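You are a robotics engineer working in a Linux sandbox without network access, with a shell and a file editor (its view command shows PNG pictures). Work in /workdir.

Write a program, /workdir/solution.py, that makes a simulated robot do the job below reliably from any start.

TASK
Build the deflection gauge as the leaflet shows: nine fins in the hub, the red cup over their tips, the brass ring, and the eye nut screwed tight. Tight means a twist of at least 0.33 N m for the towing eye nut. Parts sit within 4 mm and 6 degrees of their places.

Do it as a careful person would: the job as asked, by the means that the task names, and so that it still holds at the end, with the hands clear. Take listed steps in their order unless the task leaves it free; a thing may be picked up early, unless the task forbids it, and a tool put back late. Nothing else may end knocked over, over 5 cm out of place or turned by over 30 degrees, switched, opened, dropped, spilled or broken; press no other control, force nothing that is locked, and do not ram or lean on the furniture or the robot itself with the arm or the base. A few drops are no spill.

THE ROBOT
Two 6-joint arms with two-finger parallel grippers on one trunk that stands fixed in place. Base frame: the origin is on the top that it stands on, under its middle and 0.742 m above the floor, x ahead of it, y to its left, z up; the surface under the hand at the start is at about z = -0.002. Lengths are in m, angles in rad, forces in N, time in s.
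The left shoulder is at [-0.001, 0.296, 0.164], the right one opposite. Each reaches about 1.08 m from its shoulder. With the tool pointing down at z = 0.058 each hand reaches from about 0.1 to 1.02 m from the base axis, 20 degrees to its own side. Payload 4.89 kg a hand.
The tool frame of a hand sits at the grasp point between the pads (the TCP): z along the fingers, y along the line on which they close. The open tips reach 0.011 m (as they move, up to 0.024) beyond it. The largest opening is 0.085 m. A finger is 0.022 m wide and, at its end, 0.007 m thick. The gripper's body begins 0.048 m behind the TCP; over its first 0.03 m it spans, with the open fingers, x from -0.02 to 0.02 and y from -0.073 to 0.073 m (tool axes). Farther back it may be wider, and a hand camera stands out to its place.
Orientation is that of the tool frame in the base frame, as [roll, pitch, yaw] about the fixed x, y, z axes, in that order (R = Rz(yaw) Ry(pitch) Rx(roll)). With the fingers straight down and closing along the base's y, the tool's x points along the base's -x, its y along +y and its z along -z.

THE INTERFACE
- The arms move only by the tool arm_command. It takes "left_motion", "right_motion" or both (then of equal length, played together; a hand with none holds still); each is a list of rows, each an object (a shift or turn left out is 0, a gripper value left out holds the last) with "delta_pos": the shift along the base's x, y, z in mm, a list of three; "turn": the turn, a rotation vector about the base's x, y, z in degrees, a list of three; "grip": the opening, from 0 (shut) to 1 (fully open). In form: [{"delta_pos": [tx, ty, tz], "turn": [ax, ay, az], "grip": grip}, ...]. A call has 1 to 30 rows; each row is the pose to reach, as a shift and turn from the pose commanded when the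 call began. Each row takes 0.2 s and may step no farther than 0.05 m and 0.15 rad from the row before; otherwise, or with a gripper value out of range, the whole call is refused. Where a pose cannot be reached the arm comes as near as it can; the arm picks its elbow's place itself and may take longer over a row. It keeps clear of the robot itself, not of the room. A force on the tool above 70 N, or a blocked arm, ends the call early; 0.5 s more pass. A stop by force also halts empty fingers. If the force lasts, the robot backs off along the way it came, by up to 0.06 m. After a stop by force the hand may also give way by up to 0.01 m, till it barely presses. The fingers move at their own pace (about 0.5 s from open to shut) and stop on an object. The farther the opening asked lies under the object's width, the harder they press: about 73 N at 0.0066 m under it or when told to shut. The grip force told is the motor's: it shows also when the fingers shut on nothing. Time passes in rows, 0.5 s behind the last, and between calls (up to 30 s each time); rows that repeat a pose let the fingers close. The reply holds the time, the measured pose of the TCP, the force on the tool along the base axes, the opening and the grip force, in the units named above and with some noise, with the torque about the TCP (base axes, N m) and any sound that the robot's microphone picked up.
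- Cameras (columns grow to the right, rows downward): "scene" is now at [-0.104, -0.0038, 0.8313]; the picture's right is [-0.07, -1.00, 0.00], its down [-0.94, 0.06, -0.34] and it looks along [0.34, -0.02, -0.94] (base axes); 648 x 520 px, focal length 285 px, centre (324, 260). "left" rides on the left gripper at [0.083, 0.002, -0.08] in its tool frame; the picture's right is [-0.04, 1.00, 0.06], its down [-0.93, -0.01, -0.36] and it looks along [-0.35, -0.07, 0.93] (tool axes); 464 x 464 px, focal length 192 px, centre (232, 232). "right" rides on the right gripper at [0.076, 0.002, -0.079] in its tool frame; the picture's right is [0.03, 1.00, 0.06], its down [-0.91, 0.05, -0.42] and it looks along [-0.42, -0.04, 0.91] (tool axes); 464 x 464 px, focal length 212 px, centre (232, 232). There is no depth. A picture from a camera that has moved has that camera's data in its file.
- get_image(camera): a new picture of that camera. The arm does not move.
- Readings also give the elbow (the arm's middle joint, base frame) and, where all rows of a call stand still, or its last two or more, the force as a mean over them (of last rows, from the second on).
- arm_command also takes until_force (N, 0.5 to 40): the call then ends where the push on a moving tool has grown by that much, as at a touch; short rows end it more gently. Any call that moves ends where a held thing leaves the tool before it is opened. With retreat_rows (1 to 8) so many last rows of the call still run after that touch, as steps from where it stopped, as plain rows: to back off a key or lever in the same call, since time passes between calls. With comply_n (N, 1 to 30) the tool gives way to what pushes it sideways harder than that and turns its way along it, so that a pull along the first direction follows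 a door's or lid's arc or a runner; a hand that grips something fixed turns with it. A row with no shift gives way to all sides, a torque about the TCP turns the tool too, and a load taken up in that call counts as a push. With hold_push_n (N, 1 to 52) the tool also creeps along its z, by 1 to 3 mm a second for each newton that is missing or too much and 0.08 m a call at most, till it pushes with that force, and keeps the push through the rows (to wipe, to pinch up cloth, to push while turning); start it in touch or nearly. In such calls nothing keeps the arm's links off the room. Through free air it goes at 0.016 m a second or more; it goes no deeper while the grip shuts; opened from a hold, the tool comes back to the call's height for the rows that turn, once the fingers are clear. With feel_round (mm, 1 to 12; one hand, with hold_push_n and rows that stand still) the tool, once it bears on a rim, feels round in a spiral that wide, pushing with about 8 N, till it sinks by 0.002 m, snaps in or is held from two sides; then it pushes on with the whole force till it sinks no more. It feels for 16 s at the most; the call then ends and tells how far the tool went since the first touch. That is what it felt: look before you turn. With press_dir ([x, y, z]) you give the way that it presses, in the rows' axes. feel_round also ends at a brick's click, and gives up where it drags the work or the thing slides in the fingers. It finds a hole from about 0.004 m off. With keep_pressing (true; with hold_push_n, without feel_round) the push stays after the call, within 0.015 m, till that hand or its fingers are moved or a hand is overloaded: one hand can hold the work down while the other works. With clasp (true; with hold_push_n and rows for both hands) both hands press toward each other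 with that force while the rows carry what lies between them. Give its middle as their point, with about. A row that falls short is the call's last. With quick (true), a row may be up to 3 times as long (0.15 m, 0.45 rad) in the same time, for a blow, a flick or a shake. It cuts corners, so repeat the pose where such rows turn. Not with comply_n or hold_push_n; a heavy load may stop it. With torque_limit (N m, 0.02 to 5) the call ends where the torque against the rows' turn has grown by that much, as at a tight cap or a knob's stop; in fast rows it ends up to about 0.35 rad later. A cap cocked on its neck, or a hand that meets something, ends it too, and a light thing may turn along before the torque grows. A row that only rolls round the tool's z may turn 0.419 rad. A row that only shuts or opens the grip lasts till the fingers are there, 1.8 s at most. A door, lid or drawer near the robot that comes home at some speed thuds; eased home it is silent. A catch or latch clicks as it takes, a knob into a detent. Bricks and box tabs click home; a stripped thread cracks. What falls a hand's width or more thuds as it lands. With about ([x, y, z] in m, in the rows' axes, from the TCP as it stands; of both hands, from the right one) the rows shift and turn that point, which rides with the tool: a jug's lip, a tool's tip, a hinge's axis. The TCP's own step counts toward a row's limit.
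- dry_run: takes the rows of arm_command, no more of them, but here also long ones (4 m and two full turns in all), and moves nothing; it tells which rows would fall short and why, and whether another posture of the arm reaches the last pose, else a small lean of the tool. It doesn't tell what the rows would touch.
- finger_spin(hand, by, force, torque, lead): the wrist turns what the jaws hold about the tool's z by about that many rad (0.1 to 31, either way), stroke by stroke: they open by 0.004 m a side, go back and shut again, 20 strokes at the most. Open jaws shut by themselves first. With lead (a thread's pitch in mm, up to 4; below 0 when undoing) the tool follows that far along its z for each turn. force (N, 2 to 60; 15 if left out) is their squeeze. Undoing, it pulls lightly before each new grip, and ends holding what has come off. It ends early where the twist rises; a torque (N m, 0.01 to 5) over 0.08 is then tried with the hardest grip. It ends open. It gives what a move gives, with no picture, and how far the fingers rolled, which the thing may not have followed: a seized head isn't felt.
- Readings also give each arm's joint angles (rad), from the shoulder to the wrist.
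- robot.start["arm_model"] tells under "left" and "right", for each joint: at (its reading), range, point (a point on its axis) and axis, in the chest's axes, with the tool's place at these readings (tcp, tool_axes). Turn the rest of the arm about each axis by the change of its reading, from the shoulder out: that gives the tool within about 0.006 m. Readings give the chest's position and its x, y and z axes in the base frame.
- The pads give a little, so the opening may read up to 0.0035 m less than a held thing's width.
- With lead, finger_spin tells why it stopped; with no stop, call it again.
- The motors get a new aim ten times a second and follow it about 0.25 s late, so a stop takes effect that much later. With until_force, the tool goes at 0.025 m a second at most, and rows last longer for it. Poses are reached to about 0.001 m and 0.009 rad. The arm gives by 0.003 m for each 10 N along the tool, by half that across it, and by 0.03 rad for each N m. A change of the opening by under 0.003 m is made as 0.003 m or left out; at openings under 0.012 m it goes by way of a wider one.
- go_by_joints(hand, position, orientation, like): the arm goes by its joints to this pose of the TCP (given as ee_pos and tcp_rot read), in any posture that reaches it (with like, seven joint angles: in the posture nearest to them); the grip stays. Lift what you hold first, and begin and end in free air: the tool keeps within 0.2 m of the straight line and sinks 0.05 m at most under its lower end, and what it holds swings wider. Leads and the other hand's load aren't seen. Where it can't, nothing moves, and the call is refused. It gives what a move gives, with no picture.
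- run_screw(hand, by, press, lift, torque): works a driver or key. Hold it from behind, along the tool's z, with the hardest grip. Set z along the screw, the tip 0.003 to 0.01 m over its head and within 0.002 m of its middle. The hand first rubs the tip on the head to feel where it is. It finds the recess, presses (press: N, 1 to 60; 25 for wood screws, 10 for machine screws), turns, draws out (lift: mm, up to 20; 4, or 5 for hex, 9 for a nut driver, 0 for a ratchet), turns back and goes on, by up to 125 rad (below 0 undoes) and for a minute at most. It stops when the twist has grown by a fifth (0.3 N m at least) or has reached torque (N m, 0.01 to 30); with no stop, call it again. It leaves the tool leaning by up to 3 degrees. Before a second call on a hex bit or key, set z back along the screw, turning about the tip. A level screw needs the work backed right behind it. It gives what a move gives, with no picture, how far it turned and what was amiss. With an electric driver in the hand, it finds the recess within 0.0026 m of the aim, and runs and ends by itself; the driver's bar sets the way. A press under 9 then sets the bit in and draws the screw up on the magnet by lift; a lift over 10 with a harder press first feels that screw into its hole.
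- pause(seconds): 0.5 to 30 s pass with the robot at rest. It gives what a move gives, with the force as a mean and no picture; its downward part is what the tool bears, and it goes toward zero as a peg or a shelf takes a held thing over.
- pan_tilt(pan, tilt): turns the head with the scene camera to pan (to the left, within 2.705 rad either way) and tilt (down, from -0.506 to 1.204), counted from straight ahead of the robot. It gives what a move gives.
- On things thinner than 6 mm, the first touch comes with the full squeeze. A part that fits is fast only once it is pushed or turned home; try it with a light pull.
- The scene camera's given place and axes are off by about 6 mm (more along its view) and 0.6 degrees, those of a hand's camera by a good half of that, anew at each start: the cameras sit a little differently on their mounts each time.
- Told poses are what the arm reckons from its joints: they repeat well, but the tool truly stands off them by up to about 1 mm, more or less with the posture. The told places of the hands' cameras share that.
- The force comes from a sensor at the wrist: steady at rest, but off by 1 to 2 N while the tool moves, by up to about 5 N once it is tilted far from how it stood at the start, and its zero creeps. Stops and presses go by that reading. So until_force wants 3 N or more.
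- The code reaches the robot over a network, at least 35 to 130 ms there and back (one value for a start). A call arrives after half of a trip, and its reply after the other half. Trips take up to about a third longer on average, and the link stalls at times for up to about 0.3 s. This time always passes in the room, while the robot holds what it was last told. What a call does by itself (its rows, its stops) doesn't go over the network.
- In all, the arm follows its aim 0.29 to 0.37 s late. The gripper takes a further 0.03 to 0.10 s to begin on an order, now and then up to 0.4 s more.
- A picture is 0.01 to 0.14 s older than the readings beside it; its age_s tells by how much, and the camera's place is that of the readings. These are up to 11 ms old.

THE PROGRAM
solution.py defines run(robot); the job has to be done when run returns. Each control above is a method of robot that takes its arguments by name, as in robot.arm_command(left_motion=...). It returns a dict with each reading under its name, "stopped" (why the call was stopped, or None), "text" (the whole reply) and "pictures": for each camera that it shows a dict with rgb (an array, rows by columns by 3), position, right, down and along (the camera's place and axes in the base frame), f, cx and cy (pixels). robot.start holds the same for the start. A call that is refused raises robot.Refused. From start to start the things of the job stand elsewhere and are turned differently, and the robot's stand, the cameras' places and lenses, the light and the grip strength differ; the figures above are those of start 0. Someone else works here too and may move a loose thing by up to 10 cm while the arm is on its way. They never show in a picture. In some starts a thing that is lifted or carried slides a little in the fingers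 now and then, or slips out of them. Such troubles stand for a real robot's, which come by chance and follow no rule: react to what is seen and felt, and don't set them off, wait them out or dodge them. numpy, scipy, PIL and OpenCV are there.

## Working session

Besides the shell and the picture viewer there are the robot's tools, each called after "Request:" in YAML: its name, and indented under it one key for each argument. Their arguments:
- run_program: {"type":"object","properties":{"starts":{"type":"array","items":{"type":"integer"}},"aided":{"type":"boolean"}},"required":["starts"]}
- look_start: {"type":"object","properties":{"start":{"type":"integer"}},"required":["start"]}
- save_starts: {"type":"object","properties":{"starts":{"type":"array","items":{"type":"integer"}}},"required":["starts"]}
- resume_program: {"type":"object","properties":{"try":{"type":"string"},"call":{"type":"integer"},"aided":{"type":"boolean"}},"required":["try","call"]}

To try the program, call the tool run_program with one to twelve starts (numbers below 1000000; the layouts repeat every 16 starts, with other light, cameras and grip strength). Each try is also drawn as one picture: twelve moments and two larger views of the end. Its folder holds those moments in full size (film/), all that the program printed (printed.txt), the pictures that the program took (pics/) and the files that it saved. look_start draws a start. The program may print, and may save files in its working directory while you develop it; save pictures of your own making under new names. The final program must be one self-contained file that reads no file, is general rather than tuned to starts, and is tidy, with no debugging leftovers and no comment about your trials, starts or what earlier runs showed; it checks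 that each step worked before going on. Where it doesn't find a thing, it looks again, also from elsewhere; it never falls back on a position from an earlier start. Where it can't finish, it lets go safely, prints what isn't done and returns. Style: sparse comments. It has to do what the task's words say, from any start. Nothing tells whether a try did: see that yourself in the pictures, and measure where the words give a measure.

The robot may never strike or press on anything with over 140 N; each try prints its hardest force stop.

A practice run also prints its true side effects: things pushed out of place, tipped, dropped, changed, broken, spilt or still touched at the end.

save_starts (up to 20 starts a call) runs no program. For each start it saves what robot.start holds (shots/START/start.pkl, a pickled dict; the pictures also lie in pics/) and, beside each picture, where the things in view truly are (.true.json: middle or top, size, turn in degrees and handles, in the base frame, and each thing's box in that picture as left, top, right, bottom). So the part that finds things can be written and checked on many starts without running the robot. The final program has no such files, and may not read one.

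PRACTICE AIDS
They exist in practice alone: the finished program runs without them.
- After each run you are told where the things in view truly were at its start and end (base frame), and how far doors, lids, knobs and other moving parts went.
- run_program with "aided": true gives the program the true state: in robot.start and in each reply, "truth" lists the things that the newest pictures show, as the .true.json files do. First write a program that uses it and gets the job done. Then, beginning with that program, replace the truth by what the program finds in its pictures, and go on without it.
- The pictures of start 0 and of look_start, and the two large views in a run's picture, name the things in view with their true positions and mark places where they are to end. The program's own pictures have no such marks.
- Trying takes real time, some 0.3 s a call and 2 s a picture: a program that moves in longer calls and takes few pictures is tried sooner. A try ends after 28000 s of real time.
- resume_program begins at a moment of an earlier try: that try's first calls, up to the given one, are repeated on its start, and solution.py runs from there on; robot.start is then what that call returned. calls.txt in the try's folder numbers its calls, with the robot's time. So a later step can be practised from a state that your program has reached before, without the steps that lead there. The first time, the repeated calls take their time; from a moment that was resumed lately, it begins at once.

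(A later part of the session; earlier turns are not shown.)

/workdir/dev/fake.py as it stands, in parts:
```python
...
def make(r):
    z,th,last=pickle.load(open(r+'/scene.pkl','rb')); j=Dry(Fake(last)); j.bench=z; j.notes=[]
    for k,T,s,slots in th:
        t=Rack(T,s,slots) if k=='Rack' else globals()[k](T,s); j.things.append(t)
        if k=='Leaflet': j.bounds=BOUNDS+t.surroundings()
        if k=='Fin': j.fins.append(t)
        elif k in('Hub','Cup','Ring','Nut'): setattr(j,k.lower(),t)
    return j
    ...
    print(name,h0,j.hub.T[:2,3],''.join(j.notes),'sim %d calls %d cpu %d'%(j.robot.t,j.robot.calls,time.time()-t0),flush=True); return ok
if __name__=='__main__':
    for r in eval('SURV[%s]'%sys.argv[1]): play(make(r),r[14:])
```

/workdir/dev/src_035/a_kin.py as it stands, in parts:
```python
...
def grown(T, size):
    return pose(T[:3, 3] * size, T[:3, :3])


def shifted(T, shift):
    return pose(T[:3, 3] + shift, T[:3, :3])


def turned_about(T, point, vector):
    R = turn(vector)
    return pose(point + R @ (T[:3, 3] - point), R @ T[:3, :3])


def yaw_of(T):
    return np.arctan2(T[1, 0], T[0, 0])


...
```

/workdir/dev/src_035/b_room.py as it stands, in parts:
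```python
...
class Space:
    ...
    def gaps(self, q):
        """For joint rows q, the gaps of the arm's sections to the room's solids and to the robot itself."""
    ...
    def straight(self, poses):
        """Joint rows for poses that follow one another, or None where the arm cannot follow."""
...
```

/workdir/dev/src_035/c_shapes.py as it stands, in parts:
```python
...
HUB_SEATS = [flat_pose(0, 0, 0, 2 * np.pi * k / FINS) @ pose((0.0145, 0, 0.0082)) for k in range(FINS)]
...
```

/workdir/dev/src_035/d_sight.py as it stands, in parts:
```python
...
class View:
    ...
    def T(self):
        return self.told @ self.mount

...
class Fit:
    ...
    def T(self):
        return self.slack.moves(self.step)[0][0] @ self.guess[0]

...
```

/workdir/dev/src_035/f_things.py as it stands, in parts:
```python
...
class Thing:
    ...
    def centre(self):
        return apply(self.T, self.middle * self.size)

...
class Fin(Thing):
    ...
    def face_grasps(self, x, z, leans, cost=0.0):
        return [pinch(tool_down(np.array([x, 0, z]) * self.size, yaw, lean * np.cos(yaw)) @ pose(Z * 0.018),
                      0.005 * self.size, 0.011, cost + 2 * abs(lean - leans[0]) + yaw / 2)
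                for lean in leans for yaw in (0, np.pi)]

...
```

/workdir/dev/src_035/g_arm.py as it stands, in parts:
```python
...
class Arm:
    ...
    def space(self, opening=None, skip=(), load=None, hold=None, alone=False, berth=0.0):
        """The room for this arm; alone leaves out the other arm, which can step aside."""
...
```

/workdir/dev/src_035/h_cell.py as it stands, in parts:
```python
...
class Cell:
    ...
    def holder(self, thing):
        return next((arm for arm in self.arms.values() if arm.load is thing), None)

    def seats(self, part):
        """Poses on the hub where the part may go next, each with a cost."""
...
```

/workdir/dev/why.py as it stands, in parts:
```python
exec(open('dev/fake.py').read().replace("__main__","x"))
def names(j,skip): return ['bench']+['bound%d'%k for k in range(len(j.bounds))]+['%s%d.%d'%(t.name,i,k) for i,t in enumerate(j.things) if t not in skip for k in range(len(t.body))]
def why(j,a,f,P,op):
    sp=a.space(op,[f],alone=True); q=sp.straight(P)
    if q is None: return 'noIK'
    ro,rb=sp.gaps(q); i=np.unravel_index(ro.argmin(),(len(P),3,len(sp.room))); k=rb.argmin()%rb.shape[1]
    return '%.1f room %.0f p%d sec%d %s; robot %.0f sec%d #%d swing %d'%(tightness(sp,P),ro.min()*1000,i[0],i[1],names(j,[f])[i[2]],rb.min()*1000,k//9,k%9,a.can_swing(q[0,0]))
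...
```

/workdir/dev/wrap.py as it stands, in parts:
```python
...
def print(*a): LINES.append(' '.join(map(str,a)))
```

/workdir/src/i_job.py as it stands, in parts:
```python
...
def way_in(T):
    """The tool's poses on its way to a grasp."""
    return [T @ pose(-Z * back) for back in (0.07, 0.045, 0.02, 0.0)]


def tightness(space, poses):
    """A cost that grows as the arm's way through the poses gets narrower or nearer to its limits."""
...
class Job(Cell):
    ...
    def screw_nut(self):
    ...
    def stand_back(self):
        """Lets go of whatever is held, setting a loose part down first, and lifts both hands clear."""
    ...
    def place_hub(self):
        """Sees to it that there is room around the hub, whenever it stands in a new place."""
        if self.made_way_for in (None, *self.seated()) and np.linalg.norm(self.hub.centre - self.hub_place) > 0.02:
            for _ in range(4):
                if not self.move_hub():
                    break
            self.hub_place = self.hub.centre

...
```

Request:
run_program:
  starts: [78,79,80,81,82,83,84,85,86,87,88,89]
  aided: false

```text
start 78: the simulator could not run this start; take another

start 79: the program ran to its end; ended at 1064 s after 504 calls; force stops 0; side effects: none; picture: runs/035_start79/film.png
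truly, at the start (base frame, m): 
truly, at the end (base frame, m): gauge hub and shaft middle [0.178, 0.02, 0.091], turned 156.0 degrees; gauge fin middle [0.201, -0.012, 0.075], turned -55.0 degrees; gauge fin middle [0.176, -0.019, 0.075], turned -94.0 degrees; gauge fin middle [0.138, 0.016, 0.075], turned -174.0 degrees; gauge fin middle [0.15, -0.009, 0.075], turned -134.0 degrees; gauge fin middle [0.145, 0.043, 0.075], turned 146.0 degrees; gauge fin middle [0.216, 0.01, 0.075], turned -15.0 degrees; gauge fin middle [0.213, 0.037, 0.075], turned 26.0 degrees; gauge fin middle [0.167, 0.059, 0.075], turned 106.0 degrees; gauge fin middle [0.193, 0.057, 0.075], turned 69.0 degrees; red fin cup middle [0.178, 0.02, 0.151], turned 144.0 degrees; brass thrust ring middle [0.178, 0.02, 0.169], turned 12.0 degrees; towing eye nut middle [0.178, 0.02, 0.201], turned 100.0 degrees; leaflet middle [0.44, -0.086, 0.133], turned -91.0 degrees; wooden fin holder middle [0.195, 0.299, 0.011], turned -92.0 degrees
Trouble: the fin slipped out of the fingers.
Trouble: the brass ring was missed by the fingers.
The eye nut bears a twist of 0.73 N m.
The gauge is built.

start 80: the program ran to its end; ended at 884 s after 404 calls; force stops 0; side effects: none; picture: runs/035_start80/film.png
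truly, at the start (base frame, m): gauge hub and shaft middle [0.189, 0.033, 0.104], turned -23.0 degrees; gauge fin middle [0.247, 0.32, 0.086], turned 0.0 degrees; gauge fin middle [0.247, 0.277, 0.086], turned 0.0 degrees; gauge fin middle [0.247, 0.233, 0.086], turned 0.0 degrees; gauge fin middle [0.247, 0.19, 0.086], turned 2.0 degrees; gauge fin middle [0.247, 0.146, 0.086], turned 0.0 degrees; gauge fin middle [0.289, -0.121, 0.086], turned 5.0 degrees; gauge fin middle [0.293, -0.164, 0.086], turned 5.0 degrees; gauge fin middle [0.297, -0.208, 0.086], turned 5.0 degrees; gauge fin middle [0.301, -0.251, 0.086], turned 5.0 degrees; red fin cup middle [0.03, 0.274, 0.014], turned 112.0 degrees; towing eye nut middle [0.305, -0.371, 0.008], turned 132.0 degrees; leaflet middle [0.476, -0.035, 0.127], turned -85.0 degrees; duct tape middle [0.637, -0.437, 0.021], turned 59.0 degrees
truly, at the end (base frame, m): gauge hub and shaft middle [0.186, 0.038, 0.104], turned -28.0 degrees; gauge fin middle [0.221, 0.01, 0.086], turned -38.0 degrees; gauge fin middle [0.231, 0.039, 0.086], turned 1.0 degrees; gauge fin middle [0.195, -0.006, 0.086], turned -78.0 degrees; gauge fin middle [0.192, 0.082, 0.086], turned 82.0 degrees; gauge fin middle [0.218, 0.068, 0.086], turned 44.0 degrees; gauge fin middle [0.161, 0.076, 0.086], turned 122.0 degrees; gauge fin middle [0.143, 0.051, 0.086], turned 162.0 degrees; gauge fin middle [0.165, -0.002, 0.086], turned -117.0 degrees; gauge fin middle [0.145, 0.02, 0.086], turned -158.0 degrees; red fin cup middle [0.186, 0.037, 0.172], turned 79.0 degrees; brass thrust ring middle [0.186, 0.038, 0.192], turned 50.0 degrees; towing eye nut middle [0.186, 0.038, 0.228], turned -46.0 degrees; wooden fin holder middle [0.232, 0.233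, 0.015], turned -90.0 degrees; leaflet middle [0.476, -0.035, 0.127], turned -85.0 degrees
Trouble: the eye nut has shifted.
The eye nut bears a twist of 0.61 N m.
The gauge is built.

start 81: the program ran to its end; ended at 901 s after 452 calls; force stops 0; side effects: none; picture: runs/035_start81/film.png
truly, at the start (base frame, m): gauge hub and shaft middle [0.158, 0.007, 0.104], turned 157.0 degrees; gauge fin middle [0.186, 0.372, 0.086], turned 5.0 degrees; gauge fin middle [0.19, 0.328, 0.086], turned 5.0 degrees; gauge fin middle [0.195, 0.283, 0.086], turned 5.0 degrees; gauge fin middle [0.199, 0.239, 0.086], turned 5.0 degrees; gauge fin middle [0.203, 0.195, 0.086], turned 5.0 degrees; gauge fin middle [0.176, -0.123, 0.086], turned 15.0 degrees; gauge fin middle [0.188, -0.166, 0.086], turned 15.0 degrees; gauge fin middle [0.199, -0.21, 0.086], turned 15.0 degrees; gauge fin middle [0.21, -0.253, 0.086], turned 15.0 degrees; red fin cup middle [0.03, 0.221, 0.012], turned -69.0 degrees; brass thrust ring middle [0.043, -0.23, 0.001], turned 119.0 degrees; towing eye nut middle [0.249, -0.312, 0.006], turned -153.0 degrees; duct tape middle [0.535, -0.386, 0.02], turned -65.0 degrees; leaflet middle [0.412, -0.036, 0.12], turned -87.0 degrees; wooden fin holder middle [0.178, -0.192, 0.013], turned -75.0 degrees
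truly, at the end (base frame, m): gauge hub and shaft middle [0.192, 0.01, 0.104], turned 156.0 degrees; gauge fin middle [0.189, -0.036, 0.086], turned -95.0 degrees; gauge fin middle [0.219, -0.026, 0.086], turned -52.0 degrees; gauge fin middle [0.16, -0.023, 0.086], turned -133.0 degrees; gauge fin middle [0.18, 0.053, 0.086], turned 105.0 degrees; gauge fin middle [0.212, 0.051, 0.086], turned 66.0 degrees; gauge fin middle [0.237, -0.001, 0.086], turned -14.0 degrees; gauge fin middle [0.234, 0.029, 0.086], turned 26.0 degrees; gauge fin middle [0.154, 0.035, 0.086], turned 146.0 degrees; gauge fin middle [0.147, 0.005, 0.086], turned -174.0 degrees; red fin cup middle [0.192, 0.009, 0.173], turned -90.0 degrees; brass thrust ring middle [0.192, 0.01, 0.194], turned 138.0 degrees; towing eye nut middle [0.192, 0.01, 0.231], turned 126.0 degrees; leaflet middle [0.412, -0.036, 0.12], turned -87.0 degrees; wooden fin holder middle [0.178, -0.192, 0.013], turned -75.0 degrees
The eye nut bears a twist of 0.63 N m.
Trouble: the eye nut binds above its seat.
Trouble: the eye nut binds above its seat.
Trouble: the eye nut binds above its seat.
Trouble: the eye nut binds above its seat.
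Trouble: the eye nut binds above its seat.
Trouble: the eye nut binds above its seat.
Trouble: the eye nut binds above its seat.
Trouble: the eye nut binds above its seat.
Trouble: the eye nut binds above its seat.
Not done: seating the eye nut on the ring.

start 82: the program ran to its end; ended at 897 s after 400 calls; force stops 0; side effects: none; picture: runs/035_start82/film.png
truly, at the start (base frame, m): gauge hub and shaft middle [0.193, 0.017, 0.097], turned -164.0 degrees; gauge fin middle [0.161, 0.319, 0.08], turned 1.0 degrees; gauge fin middle [0.164, 0.278, 0.08], turned 3.0 degrees; gauge fin middle [0.166, 0.237, 0.08], turned 3.0 degrees; gauge fin middle [0.168, 0.196, 0.08], turned 3.0 degrees; gauge fin middle [0.17, 0.155, 0.08], turned 3.0 degrees; gauge fin middle [0.28, -0.082, 0.08], turned -22.0 degrees; gauge fin middle [0.264, -0.12, 0.08], turned -22.0 degrees; gauge fin middle [0.248, -0.158, 0.08], turned -22.0 degrees; gauge fin middle [0.233, -0.196, 0.08], turned -22.0 degrees; red fin cup middle [0.038, 0.184, 0.012], turned 132.0 degrees; brass thrust ring middle [0.177, -0.247, 0.002], turned 150.0 degrees; towing eye nut middle [0.072, -0.202, 0.007], turned 5.0 degrees; leaflet middle [0.458, 0.05, 0.122], turned -71.0 degrees; duct tape middle [0.519, -0.526, 0.019], turned -109.0 degrees; wooden fin holder middle [0.243, -0.133, 0.013], turned -112.0 degrees
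truly, at the end (base frame, m): gauge hub and shaft middle [0.19, 0.017, 0.097], turned -167.0 degrees; gauge fin middle [0.229, 0.032, 0.08], turned 22.0 degrees; gauge fin middle [0.212, -0.018, 0.08], turned -58.0 degrees; gauge fin middle [0.23, 0.004, 0.08], turned -18.0 degrees; gauge fin middle [0.148, 0.016, 0.08], turned -178.0 degrees; gauge fin middle [0.208, 0.055, 0.08], turned 65.0 degrees; gauge fin middle [0.181, 0.058, 0.08], turned 102.0 degrees; gauge fin middle [0.157, 0.043, 0.08], turned 141.0 degrees; gauge fin middle [0.158, -0.011, 0.08], turned -138.0 degrees; gauge fin middle [0.184, -0.025, 0.08], turned -98.0 degrees; red fin cup middle [0.19, 0.017, 0.16], turned 151.0 degrees; brass thrust ring middle [0.19, 0.017, 0.18], turned 145.0 degrees; towing eye nut middle [0.19, 0.017, 0.214], turned 84.0 degrees; leaflet middle [0.458, 0.05, 0.122], turned -71.0 degrees; wooden fin holder middle [0.151, 0.237, 0.013], turned -87.0 degrees; wooden fin holder middle [0.243, -0.133, 0.013], turned -112.0 degrees
The eye nut bears a twist of 0.62 N m.
The gauge is built.

start 83: the program ran to its end; ended at 962 s after 474 calls; force stops 0; side effects: none; picture: runs/035_start83/film.png
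truly, at the start (base frame, m): gauge hub and shaft middle [0.148, 0.101, 0.094], turned 149.0 degrees; gauge fin middle [0.171, -0.162, 0.076], turned 167.0 degrees; gauge fin middle [0.181, -0.121, 0.076], turned 167.0 degrees; gauge fin middle [0.19, -0.08, 0.076], turned 167.0 degrees; gauge fin middle [0.2, -0.039, 0.076], turned 167.0 degrees; gauge fin middle [0.21, 0.002, 0.076], turned 164.0 degrees; gauge fin middle [0.204, 0.183, 0.076], turned 167.0 degrees; gauge fin middle [0.214, 0.224, 0.076], turned 167.0 degrees; gauge fin middle [0.223, 0.265, 0.076], turned 167.0 degrees; gauge fin middle [0.232, 0.306, 0.076], turned 167.0 degrees; red fin cup middle [0.015, 0.255, 0.006], turned -177.0 degrees; towing eye nut middle [0.276, -0.224, 0.001], turned -34.0 degrees; enamel mug middle [0.579, 0.449, 0.029], turned -94.0 degrees; leaflet middle [0.435, 0.053, 0.12], turned -93.0 degrees; wooden fin holder middle [0.233, 0.241, 0.007], turned 77.0 degrees
truly, at the end (base frame, m): gauge hub and shaft middle [0.147, 0.101, 0.094], turned 147.0 degrees; gauge fin middle [0.186, 0.084, 0.076], turned -23.0 degrees; gauge fin middle [0.188, 0.114, 0.076], turned 19.0 degrees; gauge fin middle [0.137, 0.06, 0.076], turned -104.0 degrees; gauge fin middle [0.104, 0.105, 0.076], turned 177.0 degrees; gauge fin middle [0.117, 0.131, 0.076], turned 137.0 degrees; gauge fin middle [0.143, 0.144, 0.076], turned 97.0 degrees; gauge fin middle [0.112, 0.076, 0.076], turned -144.0 degrees; gauge fin middle [0.166, 0.063, 0.076], turned -63.0 degrees; gauge fin middle [0.171, 0.136, 0.076], turned 57.0 degrees; red fin cup middle [0.147, 0.101, 0.159], turned 144.0 degrees; brass thrust ring middle [0.147, 0.101, 0.179], turned 77.0 degrees; towing eye nut middle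 [0.147, 0.101, 0.213], turned -50.0 degrees; leaflet middle [0.435, 0.053, 0.12], turned -93.0 degrees; wooden fin holder middle [0.233, 0.241, 0.007], turned 77.0 degrees; wooden fin holder middle [0.205, -0.083, 0.007], turned 77.0 degrees
Trouble: the brass ring was missed by the fingers.
The eye nut bears a twist of 0.62 N m.
The gauge is built.

start 84: the program ran to its end; ended at 1100 s after 499 calls; force stops 0; side effects: none; picture: runs/035_start84/film.png
truly, at the start (base frame, m): gauge hub and shaft middle [0.13, 0.126, 0.088], turned 2.0 degrees; gauge fin middle [0.183, -0.15, 0.072], turned -140.0 degrees; gauge fin middle [0.158, -0.12, 0.072], turned -140.0 degrees; gauge fin middle [0.133, -0.091, 0.072], turned -140.0 degrees; gauge fin middle [0.107, -0.061, 0.072], turned -140.0 degrees; gauge fin middle [0.082, -0.032, 0.072], turned -140.0 degrees; gauge fin middle [0.202, 0.248, 0.072], turned 177.0 degrees; gauge fin middle [0.205, 0.286, 0.072], turned 177.0 degrees; gauge fin middle [0.207, 0.325, 0.072], turned 177.0 degrees; gauge fin middle [0.209, 0.364, 0.072], turned 177.0 degrees; red fin cup middle [0.092, 0.293, 0.007], turned -133.0 degrees; brass thrust ring middle [0.268, -0.088, -0.002], turned 0.0 degrees; towing eye nut middle [0.062, -0.241, 0.003], turned -142.0 degrees; wooden fin holder middle [0.22, 0.305, 0.008], turned 87.0 degrees; leaflet middle [0.458, 0.065, 0.134], turned -96.0 degrees; wooden fin holder middle [0.143, -0.082, 0.008], turned 130.0 degrees
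truly, at the end (base frame, m): gauge hub and shaft middle [0.129, 0.127, 0.088], turned 0.0 degrees; gauge fin middle [0.104, 0.096, 0.072], turned -130.0 degrees; gauge fin middle [0.091, 0.12, 0.072], turned -170.0 degrees; gauge fin middle [0.129, 0.087, 0.072], turned -90.0 degrees; gauge fin middle [0.169, 0.12, 0.072], turned -11.0 degrees; gauge fin middle [0.144, 0.164, 0.072], turned 69.0 degrees; gauge fin middle [0.116, 0.165, 0.072], turned 109.0 degrees; gauge fin middle [0.095, 0.147, 0.072], turned 150.0 degrees; gauge fin middle [0.154, 0.096, 0.072], turned -51.0 degrees; gauge fin middle [0.164, 0.147, 0.072], turned 32.0 degrees; red fin cup middle [0.13, 0.127, 0.147], turned -82.0 degrees; brass thrust ring middle [0.13, 0.127, 0.166], turned 6.0 degrees; towing eye nut middle [0.129, 0.127, 0.198], turned 33.0 degrees; leaflet middle [0.458, 0.065, 0.134], turned -96.0 degrees; wooden fin holder middle [0.22, 0.305, 0.008], turned 87.0 degrees; wooden fin holder middle [0.143, -0.082, 0.008], turned 130.0 degrees
Trouble: the fin slipped out of the fingers.
Trouble: the fin had to be slid into the open.
The eye nut bears a twist of 0.66 N m.
The gauge is built.

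start 85: the program ran to its end; ended at 808 s after 400 calls; force stops 0; side effects: none; picture: runs/035_start85/film.png
truly, at the start (base frame, m): gauge hub and shaft middle [0.115, -0.014, 0.098], turned 12.0 degrees; gauge fin middle [0.234, 0.257, 0.081], turned -6.0 degrees; gauge fin middle [0.23, 0.216, 0.081], turned -6.0 degrees; gauge fin middle [0.226, 0.175, 0.081], turned -6.0 degrees; gauge fin middle [0.222, 0.134, 0.081], turned -6.0 degrees; gauge fin middle [0.218, 0.093, 0.081], turned -6.0 degrees; gauge fin middle [0.152, -0.087, 0.081], turned -19.0 degrees; gauge fin middle [0.139, -0.126, 0.081], turned -19.0 degrees; gauge fin middle [0.13, -0.166, 0.081], turned -19.0 degrees; gauge fin middle [0.118, -0.205, 0.081], turned -20.0 degrees; red fin cup middle [-0.01, 0.241, 0.012], turned -166.0 degrees; brass thrust ring middle [-0.03, -0.181, 0.003], turned 76.0 degrees; towing eye nut middle [0.216, -0.098, 0.008], turned 10.0 degrees; leaflet middle [0.4, 0.074, 0.133], turned -86.0 degrees; duct tape middle [0.472, -0.435, 0.024], turned -68.0 degrees; lid middle [0.585, -0.829, 0.152], turned -71.0 degrees
truly, at the end (base frame, m): gauge hub and shaft middle [0.186, 0.018, 0.098], turned 13.0 degrees; gauge fin middle [0.221, -0.007, 0.081], turned -36.0 degrees; gauge fin middle [0.196, -0.024, 0.081], turned -77.0 degrees; gauge fin middle [0.163, 0.052, 0.081], turned 123.0 degrees; gauge fin middle [0.192, 0.059, 0.081], turned 82.0 degrees; gauge fin middle [0.217, 0.046, 0.081], turned 42.0 degrees; gauge fin middle [0.228, 0.02, 0.081], turned 2.0 degrees; gauge fin middle [0.147, 0.001, 0.081], turned -158.0 degrees; gauge fin middle [0.146, 0.03, 0.081], turned 163.0 degrees; gauge fin middle [0.167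, -0.02, 0.081], turned -117.0 degrees; red fin cup middle [0.186, 0.018, 0.161], turned 176.0 degrees; brass thrust ring middle [0.187, 0.018, 0.181], turned 102.0 degrees; towing eye nut middle [0.186, 0.018, 0.225], turned -107.0 degrees; leaflet middle [0.4, 0.074, 0.133], turned -86.0 degrees; wooden fin holder middle [0.211, 0.177, 0.013], turned -96.0 degrees; wooden fin holder middle [0.116, -0.145, 0.013], turned -110.0 degrees
Trouble: the brass ring was missed by the fingers.
Trouble: no free hand can get at the fin on the hub.
Trouble: no free hand can get at the fin on the hub.
Trouble: no free hand can get at the fin on the hub.
Trouble: no free hand can get at the fin on the hub.
Trouble: no free hand can get at the fin on the hub.
Trouble: no free hand can get at the fin on the hub.
Trouble: no free hand can get at the fin on the hub.
Trouble: no free hand can get at the fin on the hub.
Trouble: no free hand can get at the fin on the hub.
Not done: tightening the eye nut, seating the eye nut on the ring.

start 86: the program ran to its end; ended at 856 s after 413 calls; force stops 0; side effects: none; picture: runs/035_start86/film.png
truly, at the start (base frame, m): gauge hub and shaft middle [0.207, 0.122, 0.105], turned 71.0 degrees; gauge fin middle [0.21, 0.408, 0.087], turned 3.0 degrees; gauge fin middle [0.213, 0.363, 0.087], turned 3.0 degrees; gauge fin middle [0.215, 0.318, 0.087], turned 3.0 degrees; gauge fin middle [0.217, 0.273, 0.087], turned 3.0 degrees; gauge fin middle [0.22, 0.228, 0.087], turned 3.0 degrees; gauge fin middle [0.266, -0.071, 0.087], turned 15.0 degrees; gauge fin middle [0.277, -0.115, 0.087], turned 15.0 degrees; red fin cup middle [0.03, 0.171, 0.011], turned 136.0 degrees; brass thrust ring middle [0.0,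 -0.192, 0.001], turned 108.0 degrees; towing eye nut middle [0.119, -0.152, 0.006], turned -145.0 degrees; duct tape middle [0.571, -0.315, 0.018], turned -29.0 degrees; leaflet middle [0.45, 0.137, 0.119], turned -97.0 degrees; wooden fin holder middle [0.267, -0.141, 0.012], turned -75.0 degrees
truly, at the end (base frame, m): gauge hub and shaft middle [0.207, 0.122, 0.105], turned 69.0 degrees; gauge fin middle [0.23, 0.082, 0.087], turned -60.0 degrees; gauge fin middle [0.198, 0.077, 0.087], turned -101.0 degrees; gauge fin middle [0.171, 0.093, 0.087], turned -141.0 degrees; gauge fin middle [0.161, 0.123, 0.087], turned 179.0 degrees; gauge fin middle [0.231, 0.162, 0.087], turned 59.0 degrees; gauge fin middle [0.2, 0.168, 0.087], turned 98.0 degrees; gauge fin middle [0.172, 0.153, 0.087], turned 139.0 degrees; gauge fin middle [0.25, 0.105, 0.087], turned -21.0 degrees; gauge fin middle [0.251, 0.137, 0.087], turned 19.0 degrees; red fin cup middle [0.207, 0.122, 0.175], turned 19.0 degrees; brass thrust ring middle [0.208, 0.122, 0.196], turned 13.0 degrees; towing eye nut middle [0.207, 0.122, 0.233], turned 97.0 degrees; leaflet middle [0.45, 0.137, 0.119], turned -97.0 degrees; wooden fin holder middle [0.267, -0.141, 0.012], turned -75.0 degrees; wooden fin holder middle [0.199, 0.317, 0.012], turned -87.0 degrees
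The eye nut bears a twist of 0.65 N m.
The gauge is built.

start 87: the program ran to its end; ended at 972 s after 436 calls; force stops 0; side effects: none; picture: runs/035_start87/film.png
truly, at the start (base frame, m): gauge hub and shaft middle [0.091, 0.19, 0.103], turned 115.0 degrees; gauge fin middle [0.237, 0.521, 0.084], turned -14.0 degrees; gauge fin middle [0.226, 0.477, 0.084], turned -14.0 degrees; gauge fin middle [0.215, 0.433, 0.084], turned -14.0 degrees; gauge fin middle [0.205, 0.39, 0.084], turned -14.0 degrees; gauge fin middle [0.194, 0.346, 0.084], turned -14.0 degrees; gauge fin middle [0.154, 0.0, 0.084], turned -2.0 degrees; gauge fin middle [0.152, -0.044, 0.084], turned -2.0 degrees; gauge fin middle [0.15, -0.089, 0.084], turned -2.0 degrees; gauge fin middle [0.148, -0.134, 0.084], turned -2.0 degrees; red fin cup middle [0.037, 0.297, 0.01], turned 89.0 degrees; brass thrust ring middle [-0.004, -0.137, -0.001], turned -33.0 degrees; towing eye nut middle [0.295, -0.047, 0.004], turned 103.0 degrees; duct tape middle [0.552, -0.25, 0.017], turned -121.0 degrees; lid middle [0.597, -0.666, 0.138], turned -70.0 degrees; penetrating oil can middle [0.597, -0.666, 0.07], turned -70.0 degrees
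truly, at the end (base frame, m): gauge hub and shaft middle [0.151, 0.113, 0.103], turned 112.0 degrees; gauge fin middle [0.145, 0.068, 0.084], turned -98.0 degrees; gauge fin middle [0.176, 0.074, 0.084], turned -56.0 degrees; gauge fin middle [0.117, 0.083, 0.084], turned -138.0 degrees; gauge fin middle [0.116, 0.142, 0.084], turned 142.0 degrees; gauge fin middle [0.173, 0.153, 0.084], turned 62.0 degrees; gauge fin middle [0.195, 0.098, 0.084], turned -17.0 degrees; gauge fin middle [0.195, 0.129, 0.084], turned 22.0 degrees; gauge fin middle [0.106, 0.112, 0.084], turned -178.0 degrees; gauge fin middle [0.143, 0.158, 0.084], turned 101.0 degrees; red fin cup middle [0.151, 0.112, 0.172], turned -13.0 degrees; brass thrust ring middle [0.151, 0.113, 0.193], turned -75.0 degrees; towing eye nut middle [0.151, 0.113, 0.23], turned 39.0 degrees; wooden fin holder middle [0.135, -0.066, 0.011], turned -92.0 degrees; leaflet middle [0.433, 0.23, 0.123], turned -91.0 degrees
The eye nut bears a twist of 0.72 N m.
The gauge is built.

start 88: the program ran to its end; ended at 1137 s after 511 calls; force stops 0; side effects: none; picture: runs/035_start88/film.png
truly, at the start (base frame, m): gauge hub and shaft middle [0.115, -0.025, 0.096], turned -175.0 degrees; gauge fin middle [0.237, -0.029, 0.08], turned 5.0 degrees; gauge fin middle [0.241, -0.069, 0.08], turned 5.0 degrees; gauge fin middle [0.244, -0.109, 0.08], turned 5.0 degrees; gauge fin middle [0.248, -0.149, 0.08], turned 5.0 degrees; gauge fin middle [0.252, -0.189, 0.08], turned 5.0 degrees; gauge fin middle [0.188, 0.287, 0.08], turned -11.0 degrees; gauge fin middle [0.18, 0.247, 0.08], turned -11.0 degrees; gauge fin middle [0.173, 0.208, 0.08], turned -11.0 degrees; gauge fin middle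 [0.165, 0.168, 0.08], turned -11.0 degrees; red fin cup middle [-0.058, 0.208, 0.012], turned 100.0 degrees; brass thrust ring middle [0.309, -0.255, 0.003], turned -51.0 degrees; towing eye nut middle [0.158, -0.285, 0.008], turned 86.0 degrees; leaflet middle [0.432, 0.079, 0.139], turned -87.0 degrees; duct tape middle [0.562, -0.381, 0.022], turned -133.0 degrees; wooden fin holder middle [0.162, 0.23, 0.013], turned -101.0 degrees
truly, at the end (base frame, m): gauge hub and shaft middle [0.178, 0.057, 0.096], turned -178.0 degrees; gauge fin middle [0.215, 0.038, 0.08], turned -28.0 degrees; gauge fin middle [0.204, 0.09, 0.08], turned 53.0 degrees; gauge fin middle [0.143, 0.035, 0.08], turned -148.0 degrees; gauge fin middle [0.166, 0.018, 0.08], turned -108.0 degrees; gauge fin middle [0.194, 0.019, 0.08], turned -67.0 degrees; gauge fin middle [0.138, 0.063, 0.08], turned 171.0 degrees; gauge fin middle [0.151, 0.088, 0.08], turned 132.0 degrees; gauge fin middle [0.177, 0.098, 0.08], turned 92.0 degrees; gauge fin middle [0.218, 0.065, 0.08], turned 11.0 degrees; red fin cup middle [0.179, 0.057, 0.158], turned 48.0 degrees; brass thrust ring middle [0.179, 0.057, 0.177], turned 7.0 degrees; towing eye nut middle [0.178, 0.057, 0.211], turned 152.0 degrees; leaflet middle [0.432, 0.079, 0.139], turned -87.0 degrees; wooden fin holder middle [0.162, 0.229, 0.013], turned -101.0 degrees; wooden fin holder middle [0.23, -0.111, 0.013], turned -85.0 degrees
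Trouble: the eye nut slipped out of the fingers.
Trouble: the eye nut was missed by the fingers.
The eye nut bears a twist of 0.60 N m.
The gauge is built.

start 89: the program ran to its end; ended at 1208 s after 575 calls; force stops 0; side effects: none; picture: runs/035_start89/film.png
truly, at the start (base frame, m): gauge hub and shaft middle [0.113, 0.0, 0.096], turned 178.0 degrees; gauge fin middle [0.246, -0.368, 0.079], turned 178.0 degrees; gauge fin middle [0.247, -0.328, 0.079], turned 178.0 degrees; gauge fin middle [0.248, -0.288, 0.079], turned 178.0 degrees; gauge fin middle [0.249, -0.248, 0.079], turned 178.0 degrees; gauge fin middle [0.25, -0.207, 0.079], turned -179.0 degrees; gauge fin middle [0.198, 0.042, 0.079], turned -172.0 degrees; gauge fin middle [0.193, 0.082, 0.079], turned -172.0 degrees; gauge fin middle [0.187, 0.121, 0.079], turned -172.0 degrees; gauge fin middle [0.182, 0.161, 0.079], turned -172.0 degrees; red fin cup middle [0.011, 0.207, 0.012], turned 173.0 degrees; brass thrust ring middle [-0.022, -0.152, 0.003], turned 87.0 degrees; leaflet middle [0.481, -0.038, 0.132], turned -94.0 degrees; duct tape middle [0.581, -0.453, 0.023], turned -69.0 degrees; wooden fin holder middle [0.262, -0.288, 0.013], turned 88.0 degrees
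truly, at the end (base frame, m): gauge hub and shaft middle [0.179, -0.058, 0.096], turned 175.0 degrees; gauge fin middle [0.184, -0.017, 0.079], turned 85.0 degrees; gauge fin middle [0.209, -0.029, 0.079], turned 47.0 degrees; gauge fin middle [0.221, -0.055, 0.079], turned 5.0 degrees; gauge fin middle [0.16, -0.095, 0.079], turned -116.0 degrees; gauge fin middle [0.141, -0.074, 0.079], turned -156.0 degrees; gauge fin middle [0.157, -0.023, 0.079], turned 124.0 degrees; gauge fin middle [0.14, -0.046, 0.079], turned 164.0 degrees; gauge fin middle [0.189, -0.098, 0.079], turned -75.0 degrees; gauge fin middle [0.212, -0.083, 0.079], turned -36.0 degrees; red fin cup middle [0.18, -0.058, 0.158], turned 124.0 degrees; brass thrust ring middle [0.18, -0.058, 0.177], turned 40.0 degrees; towing eye nut middle [0.179, -0.058, 0.21], turned 21.0 degrees; leaflet middle [0.481, -0.038, 0.132], turned -94.0 degrees; wooden fin holder middle [0.204, 0.103, 0.013], turned 98.0 degrees
Trouble: the red cup slipped out of the fingers.
Trouble: the red cup slipped out of the fingers.
Trouble: the brass ring slipped out of the fingers.
Trouble: the eye nut had to be slid into the open.
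The eye nut bears a twist of 0.63 N m.
The gauge is built.
```

```bash
cd /workdir; for s in 79 83 85; do echo $s; ls runs/035_start$s/pics/*.png | wc -l; ls runs/035_start$s/pics/*.png | tail -22 | xargs -n1 basename | tr '\n' ' '; echo; done; python - <<'E'
import cv2,glob,numpy as np
rows=[]
for s in (79,83,85):
    L=sorted(glob.glob('runs/035_start%d/pics/*.png'%s))[-17:-5]
    ims=[]
    for f in L:
        im=cv2.resize(cv2.imread(f),(230,230),interpolation=cv2.INTER_AREA); cv2.putText(im,str(s)+' '+f.split('/')[-1][:-4],(3,14),0,.45,(0,255,0)); ims.append(im)
    rows+=[np.hstack(ims[:6]),np.hstack(ims[6:])]
cv2.imwrite('dev/a.png',np.vstack(rows))
E
```

```text
79
79
330_right.png 334_right.png 345_right.png 350_right.png 358_right.png 366_right.png 372_right.png 379_left.png 391_left.png 395_left.png 398_left.png 401_left.png 404_left.png 413_right.png 423_right.png 428_right.png 436_left.png 444_left.png 449_right.png 459_right.png 469_left.png 549_right.png 
83
80
322_right.png 330_right.png 337_left.png 342_right.png 347_right.png 354_left.png 362_left.png 367_left.png 370_left.png 374_left.png 378_left.png 381_left.png 388_left.png 393_right.png 398_left.png 403_left.png 408_left.png 417_left.png 421_right.png 435_right.png 446_left.png 514_right.png 
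85
74
298_right.png 304_left.png 311_right.png 317_right.png 326_right.png 335_right.png 340_right.png 345_right.png 356_right.png 359_right.png 362_right.png 365_right.png 368_right.png 379_left.png 387_left.png 393_right.png 398_left.png 403_left.png 410_left.png 417_left.png 422_right.png 436_right.png 
```

View /workdir/dev/a.png

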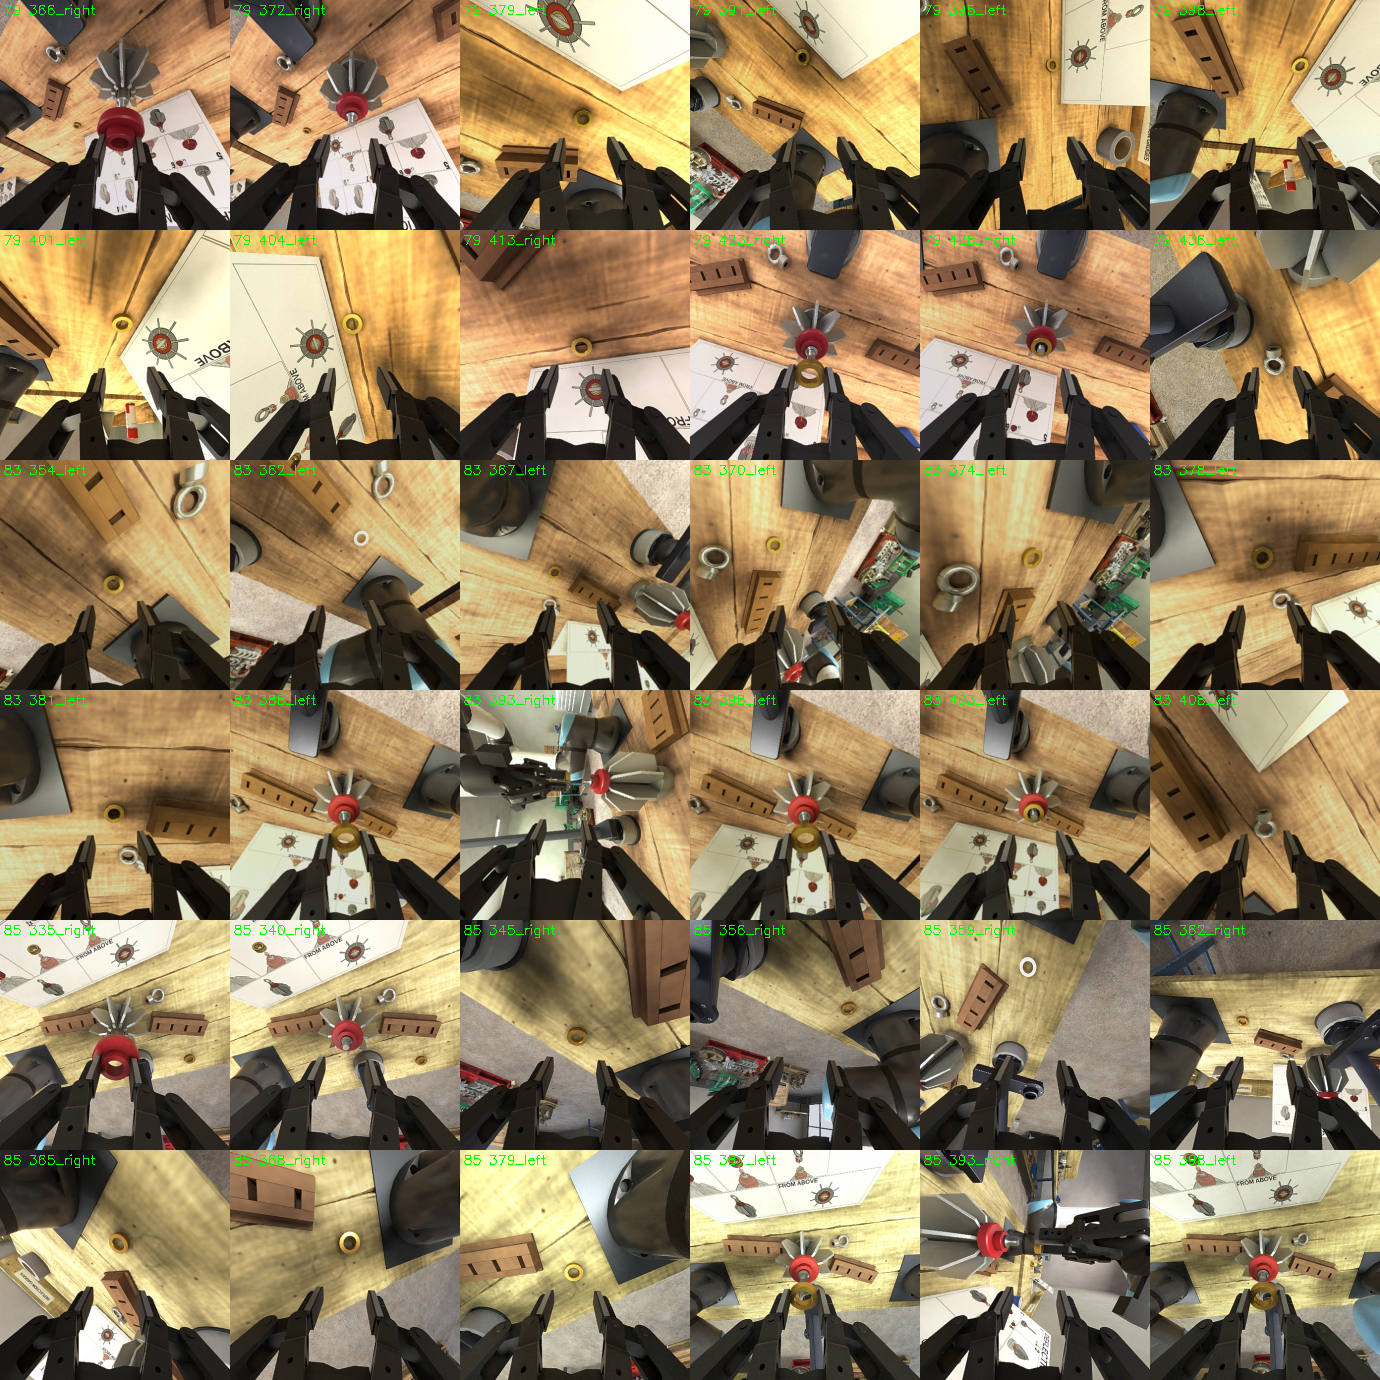

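```bash
cd /workdir; export OMP_NUM_THREADS=1 OPENBLAS_NUM_THREADS=1; cat dev/why.py | head -30; cat > dev/t12.py <<'E'
# steadying feasibility with jittered hubs
exec(open('dev/fake.py').read().replace("__main__","x"))
exec(open('dev/why.py').read().split("if __name__")[0].split('\n',1)[1]) if 0 else None
def built(r,rng,jit):
    j=make(r); j.place_hub(); j.stand_back(); j.notes=[]
    j.hub.T=turned_about(shifted(j.hub.T,rng.uniform(-jit,jit,3)*(1,1,0)),j.hub.T[:3,3],Z*rng.uniform(-.35,.35)); j.hub_place=j.hub.centre
    for k,f in enumerate(j.fins): f.seat=grown(HUB_SEATS[k],f.size); f.T=j.hub.T@f.seat
    for p in (j.cup,j.ring): p.seat=j.seats(p)[0][1]; p.T=j.hub.T@p.seat
    return j
if __name__=='__main__':
  rng=np.random.default_rng(0)
  for r in eval('SURV[%s]'%sys.argv[1]):
    out=[]
    for t in range(int(sys.argv[2])):
        j=built(r,rng,.015); n=[]; f=j.ways_to_grip
        def w(th,g,l):
            o=f(th,g,l)
            if th.name=='fin': n.append(len(o))
            return o
        j.ways_to_grip=w
        try: j.screw_nut(); ok=''
        except Mishap as e: ok='!'+str(e)[:9]
        out.append('%s%d%s'%((j.holder(j.nut).hand[0] if j.holder(j.nut) else '-'),sum(n),ok))
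    print(r[14:],*out,flush=True)
E
(timeout 570 python dev/t12.py 0::2 8 > /tmp/g1.txt 2>&1 &  timeout 570 python dev/t12.py 1::2 8 > /tmp/g2.txt 2>&1; wait); cat /tmp/g1.txt /tmp/g2.txt | cut -c1-230
```

```text
exec(open('dev/fake.py').read().replace("__main__","x"))
def names(j,skip): return ['bench']+['bound%d'%k for k in range(len(j.bounds))]+['%s%d.%d'%(t.name,i,k) for i,t in enumerate(j.things) if t not in skip for k in range(len(t.body))]
def why(j,a,f,P,op):
    sp=a.space(op,[f],alone=True); q=sp.straight(P)
    if q is None: return 'noIK'
    ro,rb=sp.gaps(q); i=np.unravel_index(ro.argmin(),(len(P),3,len(sp.room))); k=rb.argmin()%rb.shape[1]
    return '%.1f room %.0f p%d sec%d %s; robot %.0f sec%d #%d swing %d'%(tightness(sp,P),ro.min()*1000,i[0],i[1],names(j,[f])[i[2]],rb.min()*1000,k//9,k%9,a.can_swing(q[0,0]))
def explain(j,f,G):
    print('  part',f.centre,round(np.degrees(yaw_of(f.T))),f.T[:3,2],[a.joints[0] for a in j.arms.values()])
    for g in G: print('   %.1f'%g.cost,' || '.join(why(j,a,f,way_in(f.T@g.T),g.opening) for a in j.arms.values()))
0 l11 l9 l8 l6 l7 l10 l8 l7
18 r7 r7 r5 r6 r5 r2 r1 r7
4 r6 r12 r5 r5 r12 r6 r7 r6
6 l7 l6 l8 l10 l9 l12 l9 l9
8 r4 r2 r2 r3 r2 r2 r4 r2
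10 r9 r6 r9 r6 r6 r6 r7 r6
13 r7 r9 r7 r7 r7 r9 r8 r9
15 r6 r6 r4 r6 r6 r6 r7 r8
1 l7 l3 l7 l6 l2 l2 l7 l4
3 r16 r15 r13 r3 r15 r11 r13 r3
5 r0!no free h r0!no free h r4 r4 r2 r0!no free h r0!no free h r0!no free h
7 l11 l12 l10 l13 l7 l13 l8 l12
9 r9 r9 r5 r8 r9 r7 r9 r8
11 l4 l8 l2 l8 l6 l6 l4 l6
14 l3 l4 l7 l7 l6 l6 l0!no free h l6
```

```bash
cd /workdir; export OMP_NUM_THREADS=1 OPENBLAS_NUM_THREADS=1; cat > /tmp/a.py <<'E'
exec(open('dev/t12.py').read().replace("'__main__'","'y'"))
def names(j,skip): return ['bench']+['bound%d'%k for k in range(len(j.bounds))]+['%s'%(t.name) for i,t in enumerate(j.things) if t not in skip for k in range(len(t.body))]
rng=np.random.default_rng(0)
for r in [x for x in SURV if x.endswith(('start5','start14'))]:
  for t in range(8):
    j=built(r,rng,.015)
    try: j.screw_nut(); continue
    except Mishap: pass
    a=j.holder(j.nut).other; print(r,j.hub.centre,a.hand,[(t.name,t.centre[:2]) for t in j.things if t.name in('leaflet','rack')])
    for f in j.fins:
        out=[]
        for g in f.face_grasps(.054,.098,(.4,.6,.8,1.,1.2,1.4))[::2]:
            sp=a.space(g.opening,[f]); P=way_in(f.T@g.T); q=sp.straight(P)
            if q is None: out.append('noIK'); continue
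            ro,rb=sp.gaps(q); i=np.unravel_index(ro.argmin(),(len(P),3,len(sp.room))); k=rb.argmin()%rb.shape[1]
            out.append('%.1f %d s%d %s/%d s%d#%d'%(tightness(sp,P),ro.min()*1000,i[1],names(j,[f])[i[2]][:5],rb.min()*1000,k//19,k%19))
        print('%4d'%np.degrees(yaw_of(f.T)),' | '.join('%-28s'%o for o in out))
    break
E
python /tmp/a.py
```

```text
runs/015_start5 [0.192 0.022 0.029] left [('leaflet', array([0.4  , 0.075])), ('rack', array([0.211, 0.176])), ('rack', array([ 0.116, -0.139]))]
   6 inf -28 s2 leafl/-11 s1#7    | inf -23 s1 leafl/27 s1#7     | inf -48 s2 leafl/63 s2#8     | inf -54 s2 leafl/87 s2#8     | inf -84 s1 bound/63 s0#6     | noIK                        
  46 1.6 15 s2 fin/12 s1#7        | inf -6 s2 leafl/42 s1#7      | inf -28 s2 leafl/67 s1#7     | inf -48 s1 leafl/92 s1#7     | inf -49 s2 leafl/101 s2#9    | inf -49 s1 leafl/105 s2#9   
  86 1.5 15 s2 fin/12 s1#7        | 0.8 16 s2 fin/21 s3#0        | noIK                         | noIK                         | noIK                         | noIK                        
 126 0.6 15 s2 fin/18 s1#8        | inf 16 s2 fin/0 s3#0         | noIK                         | noIK                         | noIK                         | noIK                        
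 166 inf 15 s2 fin/8 s1#8         | inf 16 s2 fin/0 s2#12        | inf 15 s2 fin/-11 s2#12      | inf 15 s2 fin/-19 s2#10      | inf 15 s2 fin/-26 s2#12      | noIK                        
-153 inf 15 s2 fin/-33 s1#8       | inf 16 s2 fin/-51 s1#8       | inf 15 s2 fin/-62 s1#10      | inf 15 s2 fin/-58 s1#10      | inf 15 s2 fin/-26 s2#12      | inf 15 s2 fin/-32 s2#12     
-113 inf 15 s2 fin/-88 s1#6       | inf 16 s2 fin/-73 s1#6       | inf 15 s2 fin/-60 s1#6       | inf 15 s2 fin/-49 s1#6       | inf 9 s2 rack/-41 s1#6       | noIK                        
 -73 inf 15 s2 fin/-44 s1#4       | inf 16 s2 fin/-42 s1#4       | inf 15 s2 fin/-22 s1#6       | noIK                         | noIK                         | noIK                        
 -33 inf 8 s2 leafl/-31 s1#6      | inf -16 s2 leafl/6 s1#8      | inf -31 s1 leafl/41 s1#8     | noIK                         | noIK                         | noIK                        
runs/015_start14 [0.197 0.024 0.026] right [('leaflet', array([0.422, 0.042])), ('rack', array([0.151, 0.242])), ('rack', array([ 0.232, -0.264]))]
  32 inf 10 s2 leafl/-23 s1#6     | inf -16 s2 leafl/15 s1#8     | inf -34 s1 leafl/49 s1#8     | noIK                         | noIK                         | noIK                        
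  72 inf 16 s2 fin/-35 s1#4       | inf 18 s2 fin/-38 s1#4       | noIK                         | noIK                         | noIK                         | noIK                        
 112 inf 16 s2 fin/-85 s1#6       | inf 18 s2 fin/-78 s1#6       | inf 17 s2 fin/-65 s1#6       | inf 17 s2 fin/-53 s1#6       | inf 13 s2 rack/-49 s1#15     | noIK                        
 152 inf 16 s2 fin/-45 s1#8       | inf 18 s2 fin/-36 s1#8       | inf 17 s2 fin/-33 s1#10      | inf 17 s2 fin/-14 s1#10      | inf 17 s2 fin/-3 s2#12       | inf 17 s2 fin/-4 s2#14      
-167 inf 16 s2 fin/-13 s2#10      | inf 18 s2 fin/-33 s1#10      | inf 17 s2 fin/-40 s1#10      | inf 17 s2 fin/-43 s1#10      | inf 17 s2 fin/-60 s2#14      | noIK                        
-127 1.1 16 s2 fin/14 s1#8        | 1.9 18 s2 fin/11 s2#12       | noIK                         | noIK                         | noIK                         | inf -15 s1 bench/-79 s0#8   
 -87 0.3 16 s2 fin/24 s1#8        | 0.1 18 s2 fin/43 s3#0        | inf 17 s2 fin/-1 s3#0        | noIK                         | noIK                         | noIK                        
 -47 0.6 16 s2 fin/17 s1#7        | 0.5 6 s2 leafl/58 s1#7       | inf -15 s2 leafl/94 s2#7     | inf -36 s1 leafl/105 s2#9    | inf -47 s1 leafl/110 s2#9    | inf -45 s1 leafl/113 s2#9   
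  -7 inf -23 s2 leafl/-18 s1#7    | inf -21 s2 leafl/7 s1#7      | inf -49 s1 leafl/40 s1#7     | inf -54 s2 leafl/80 s1#7     | inf -78 s1 bound/90 s0#6     | noIK                        
```

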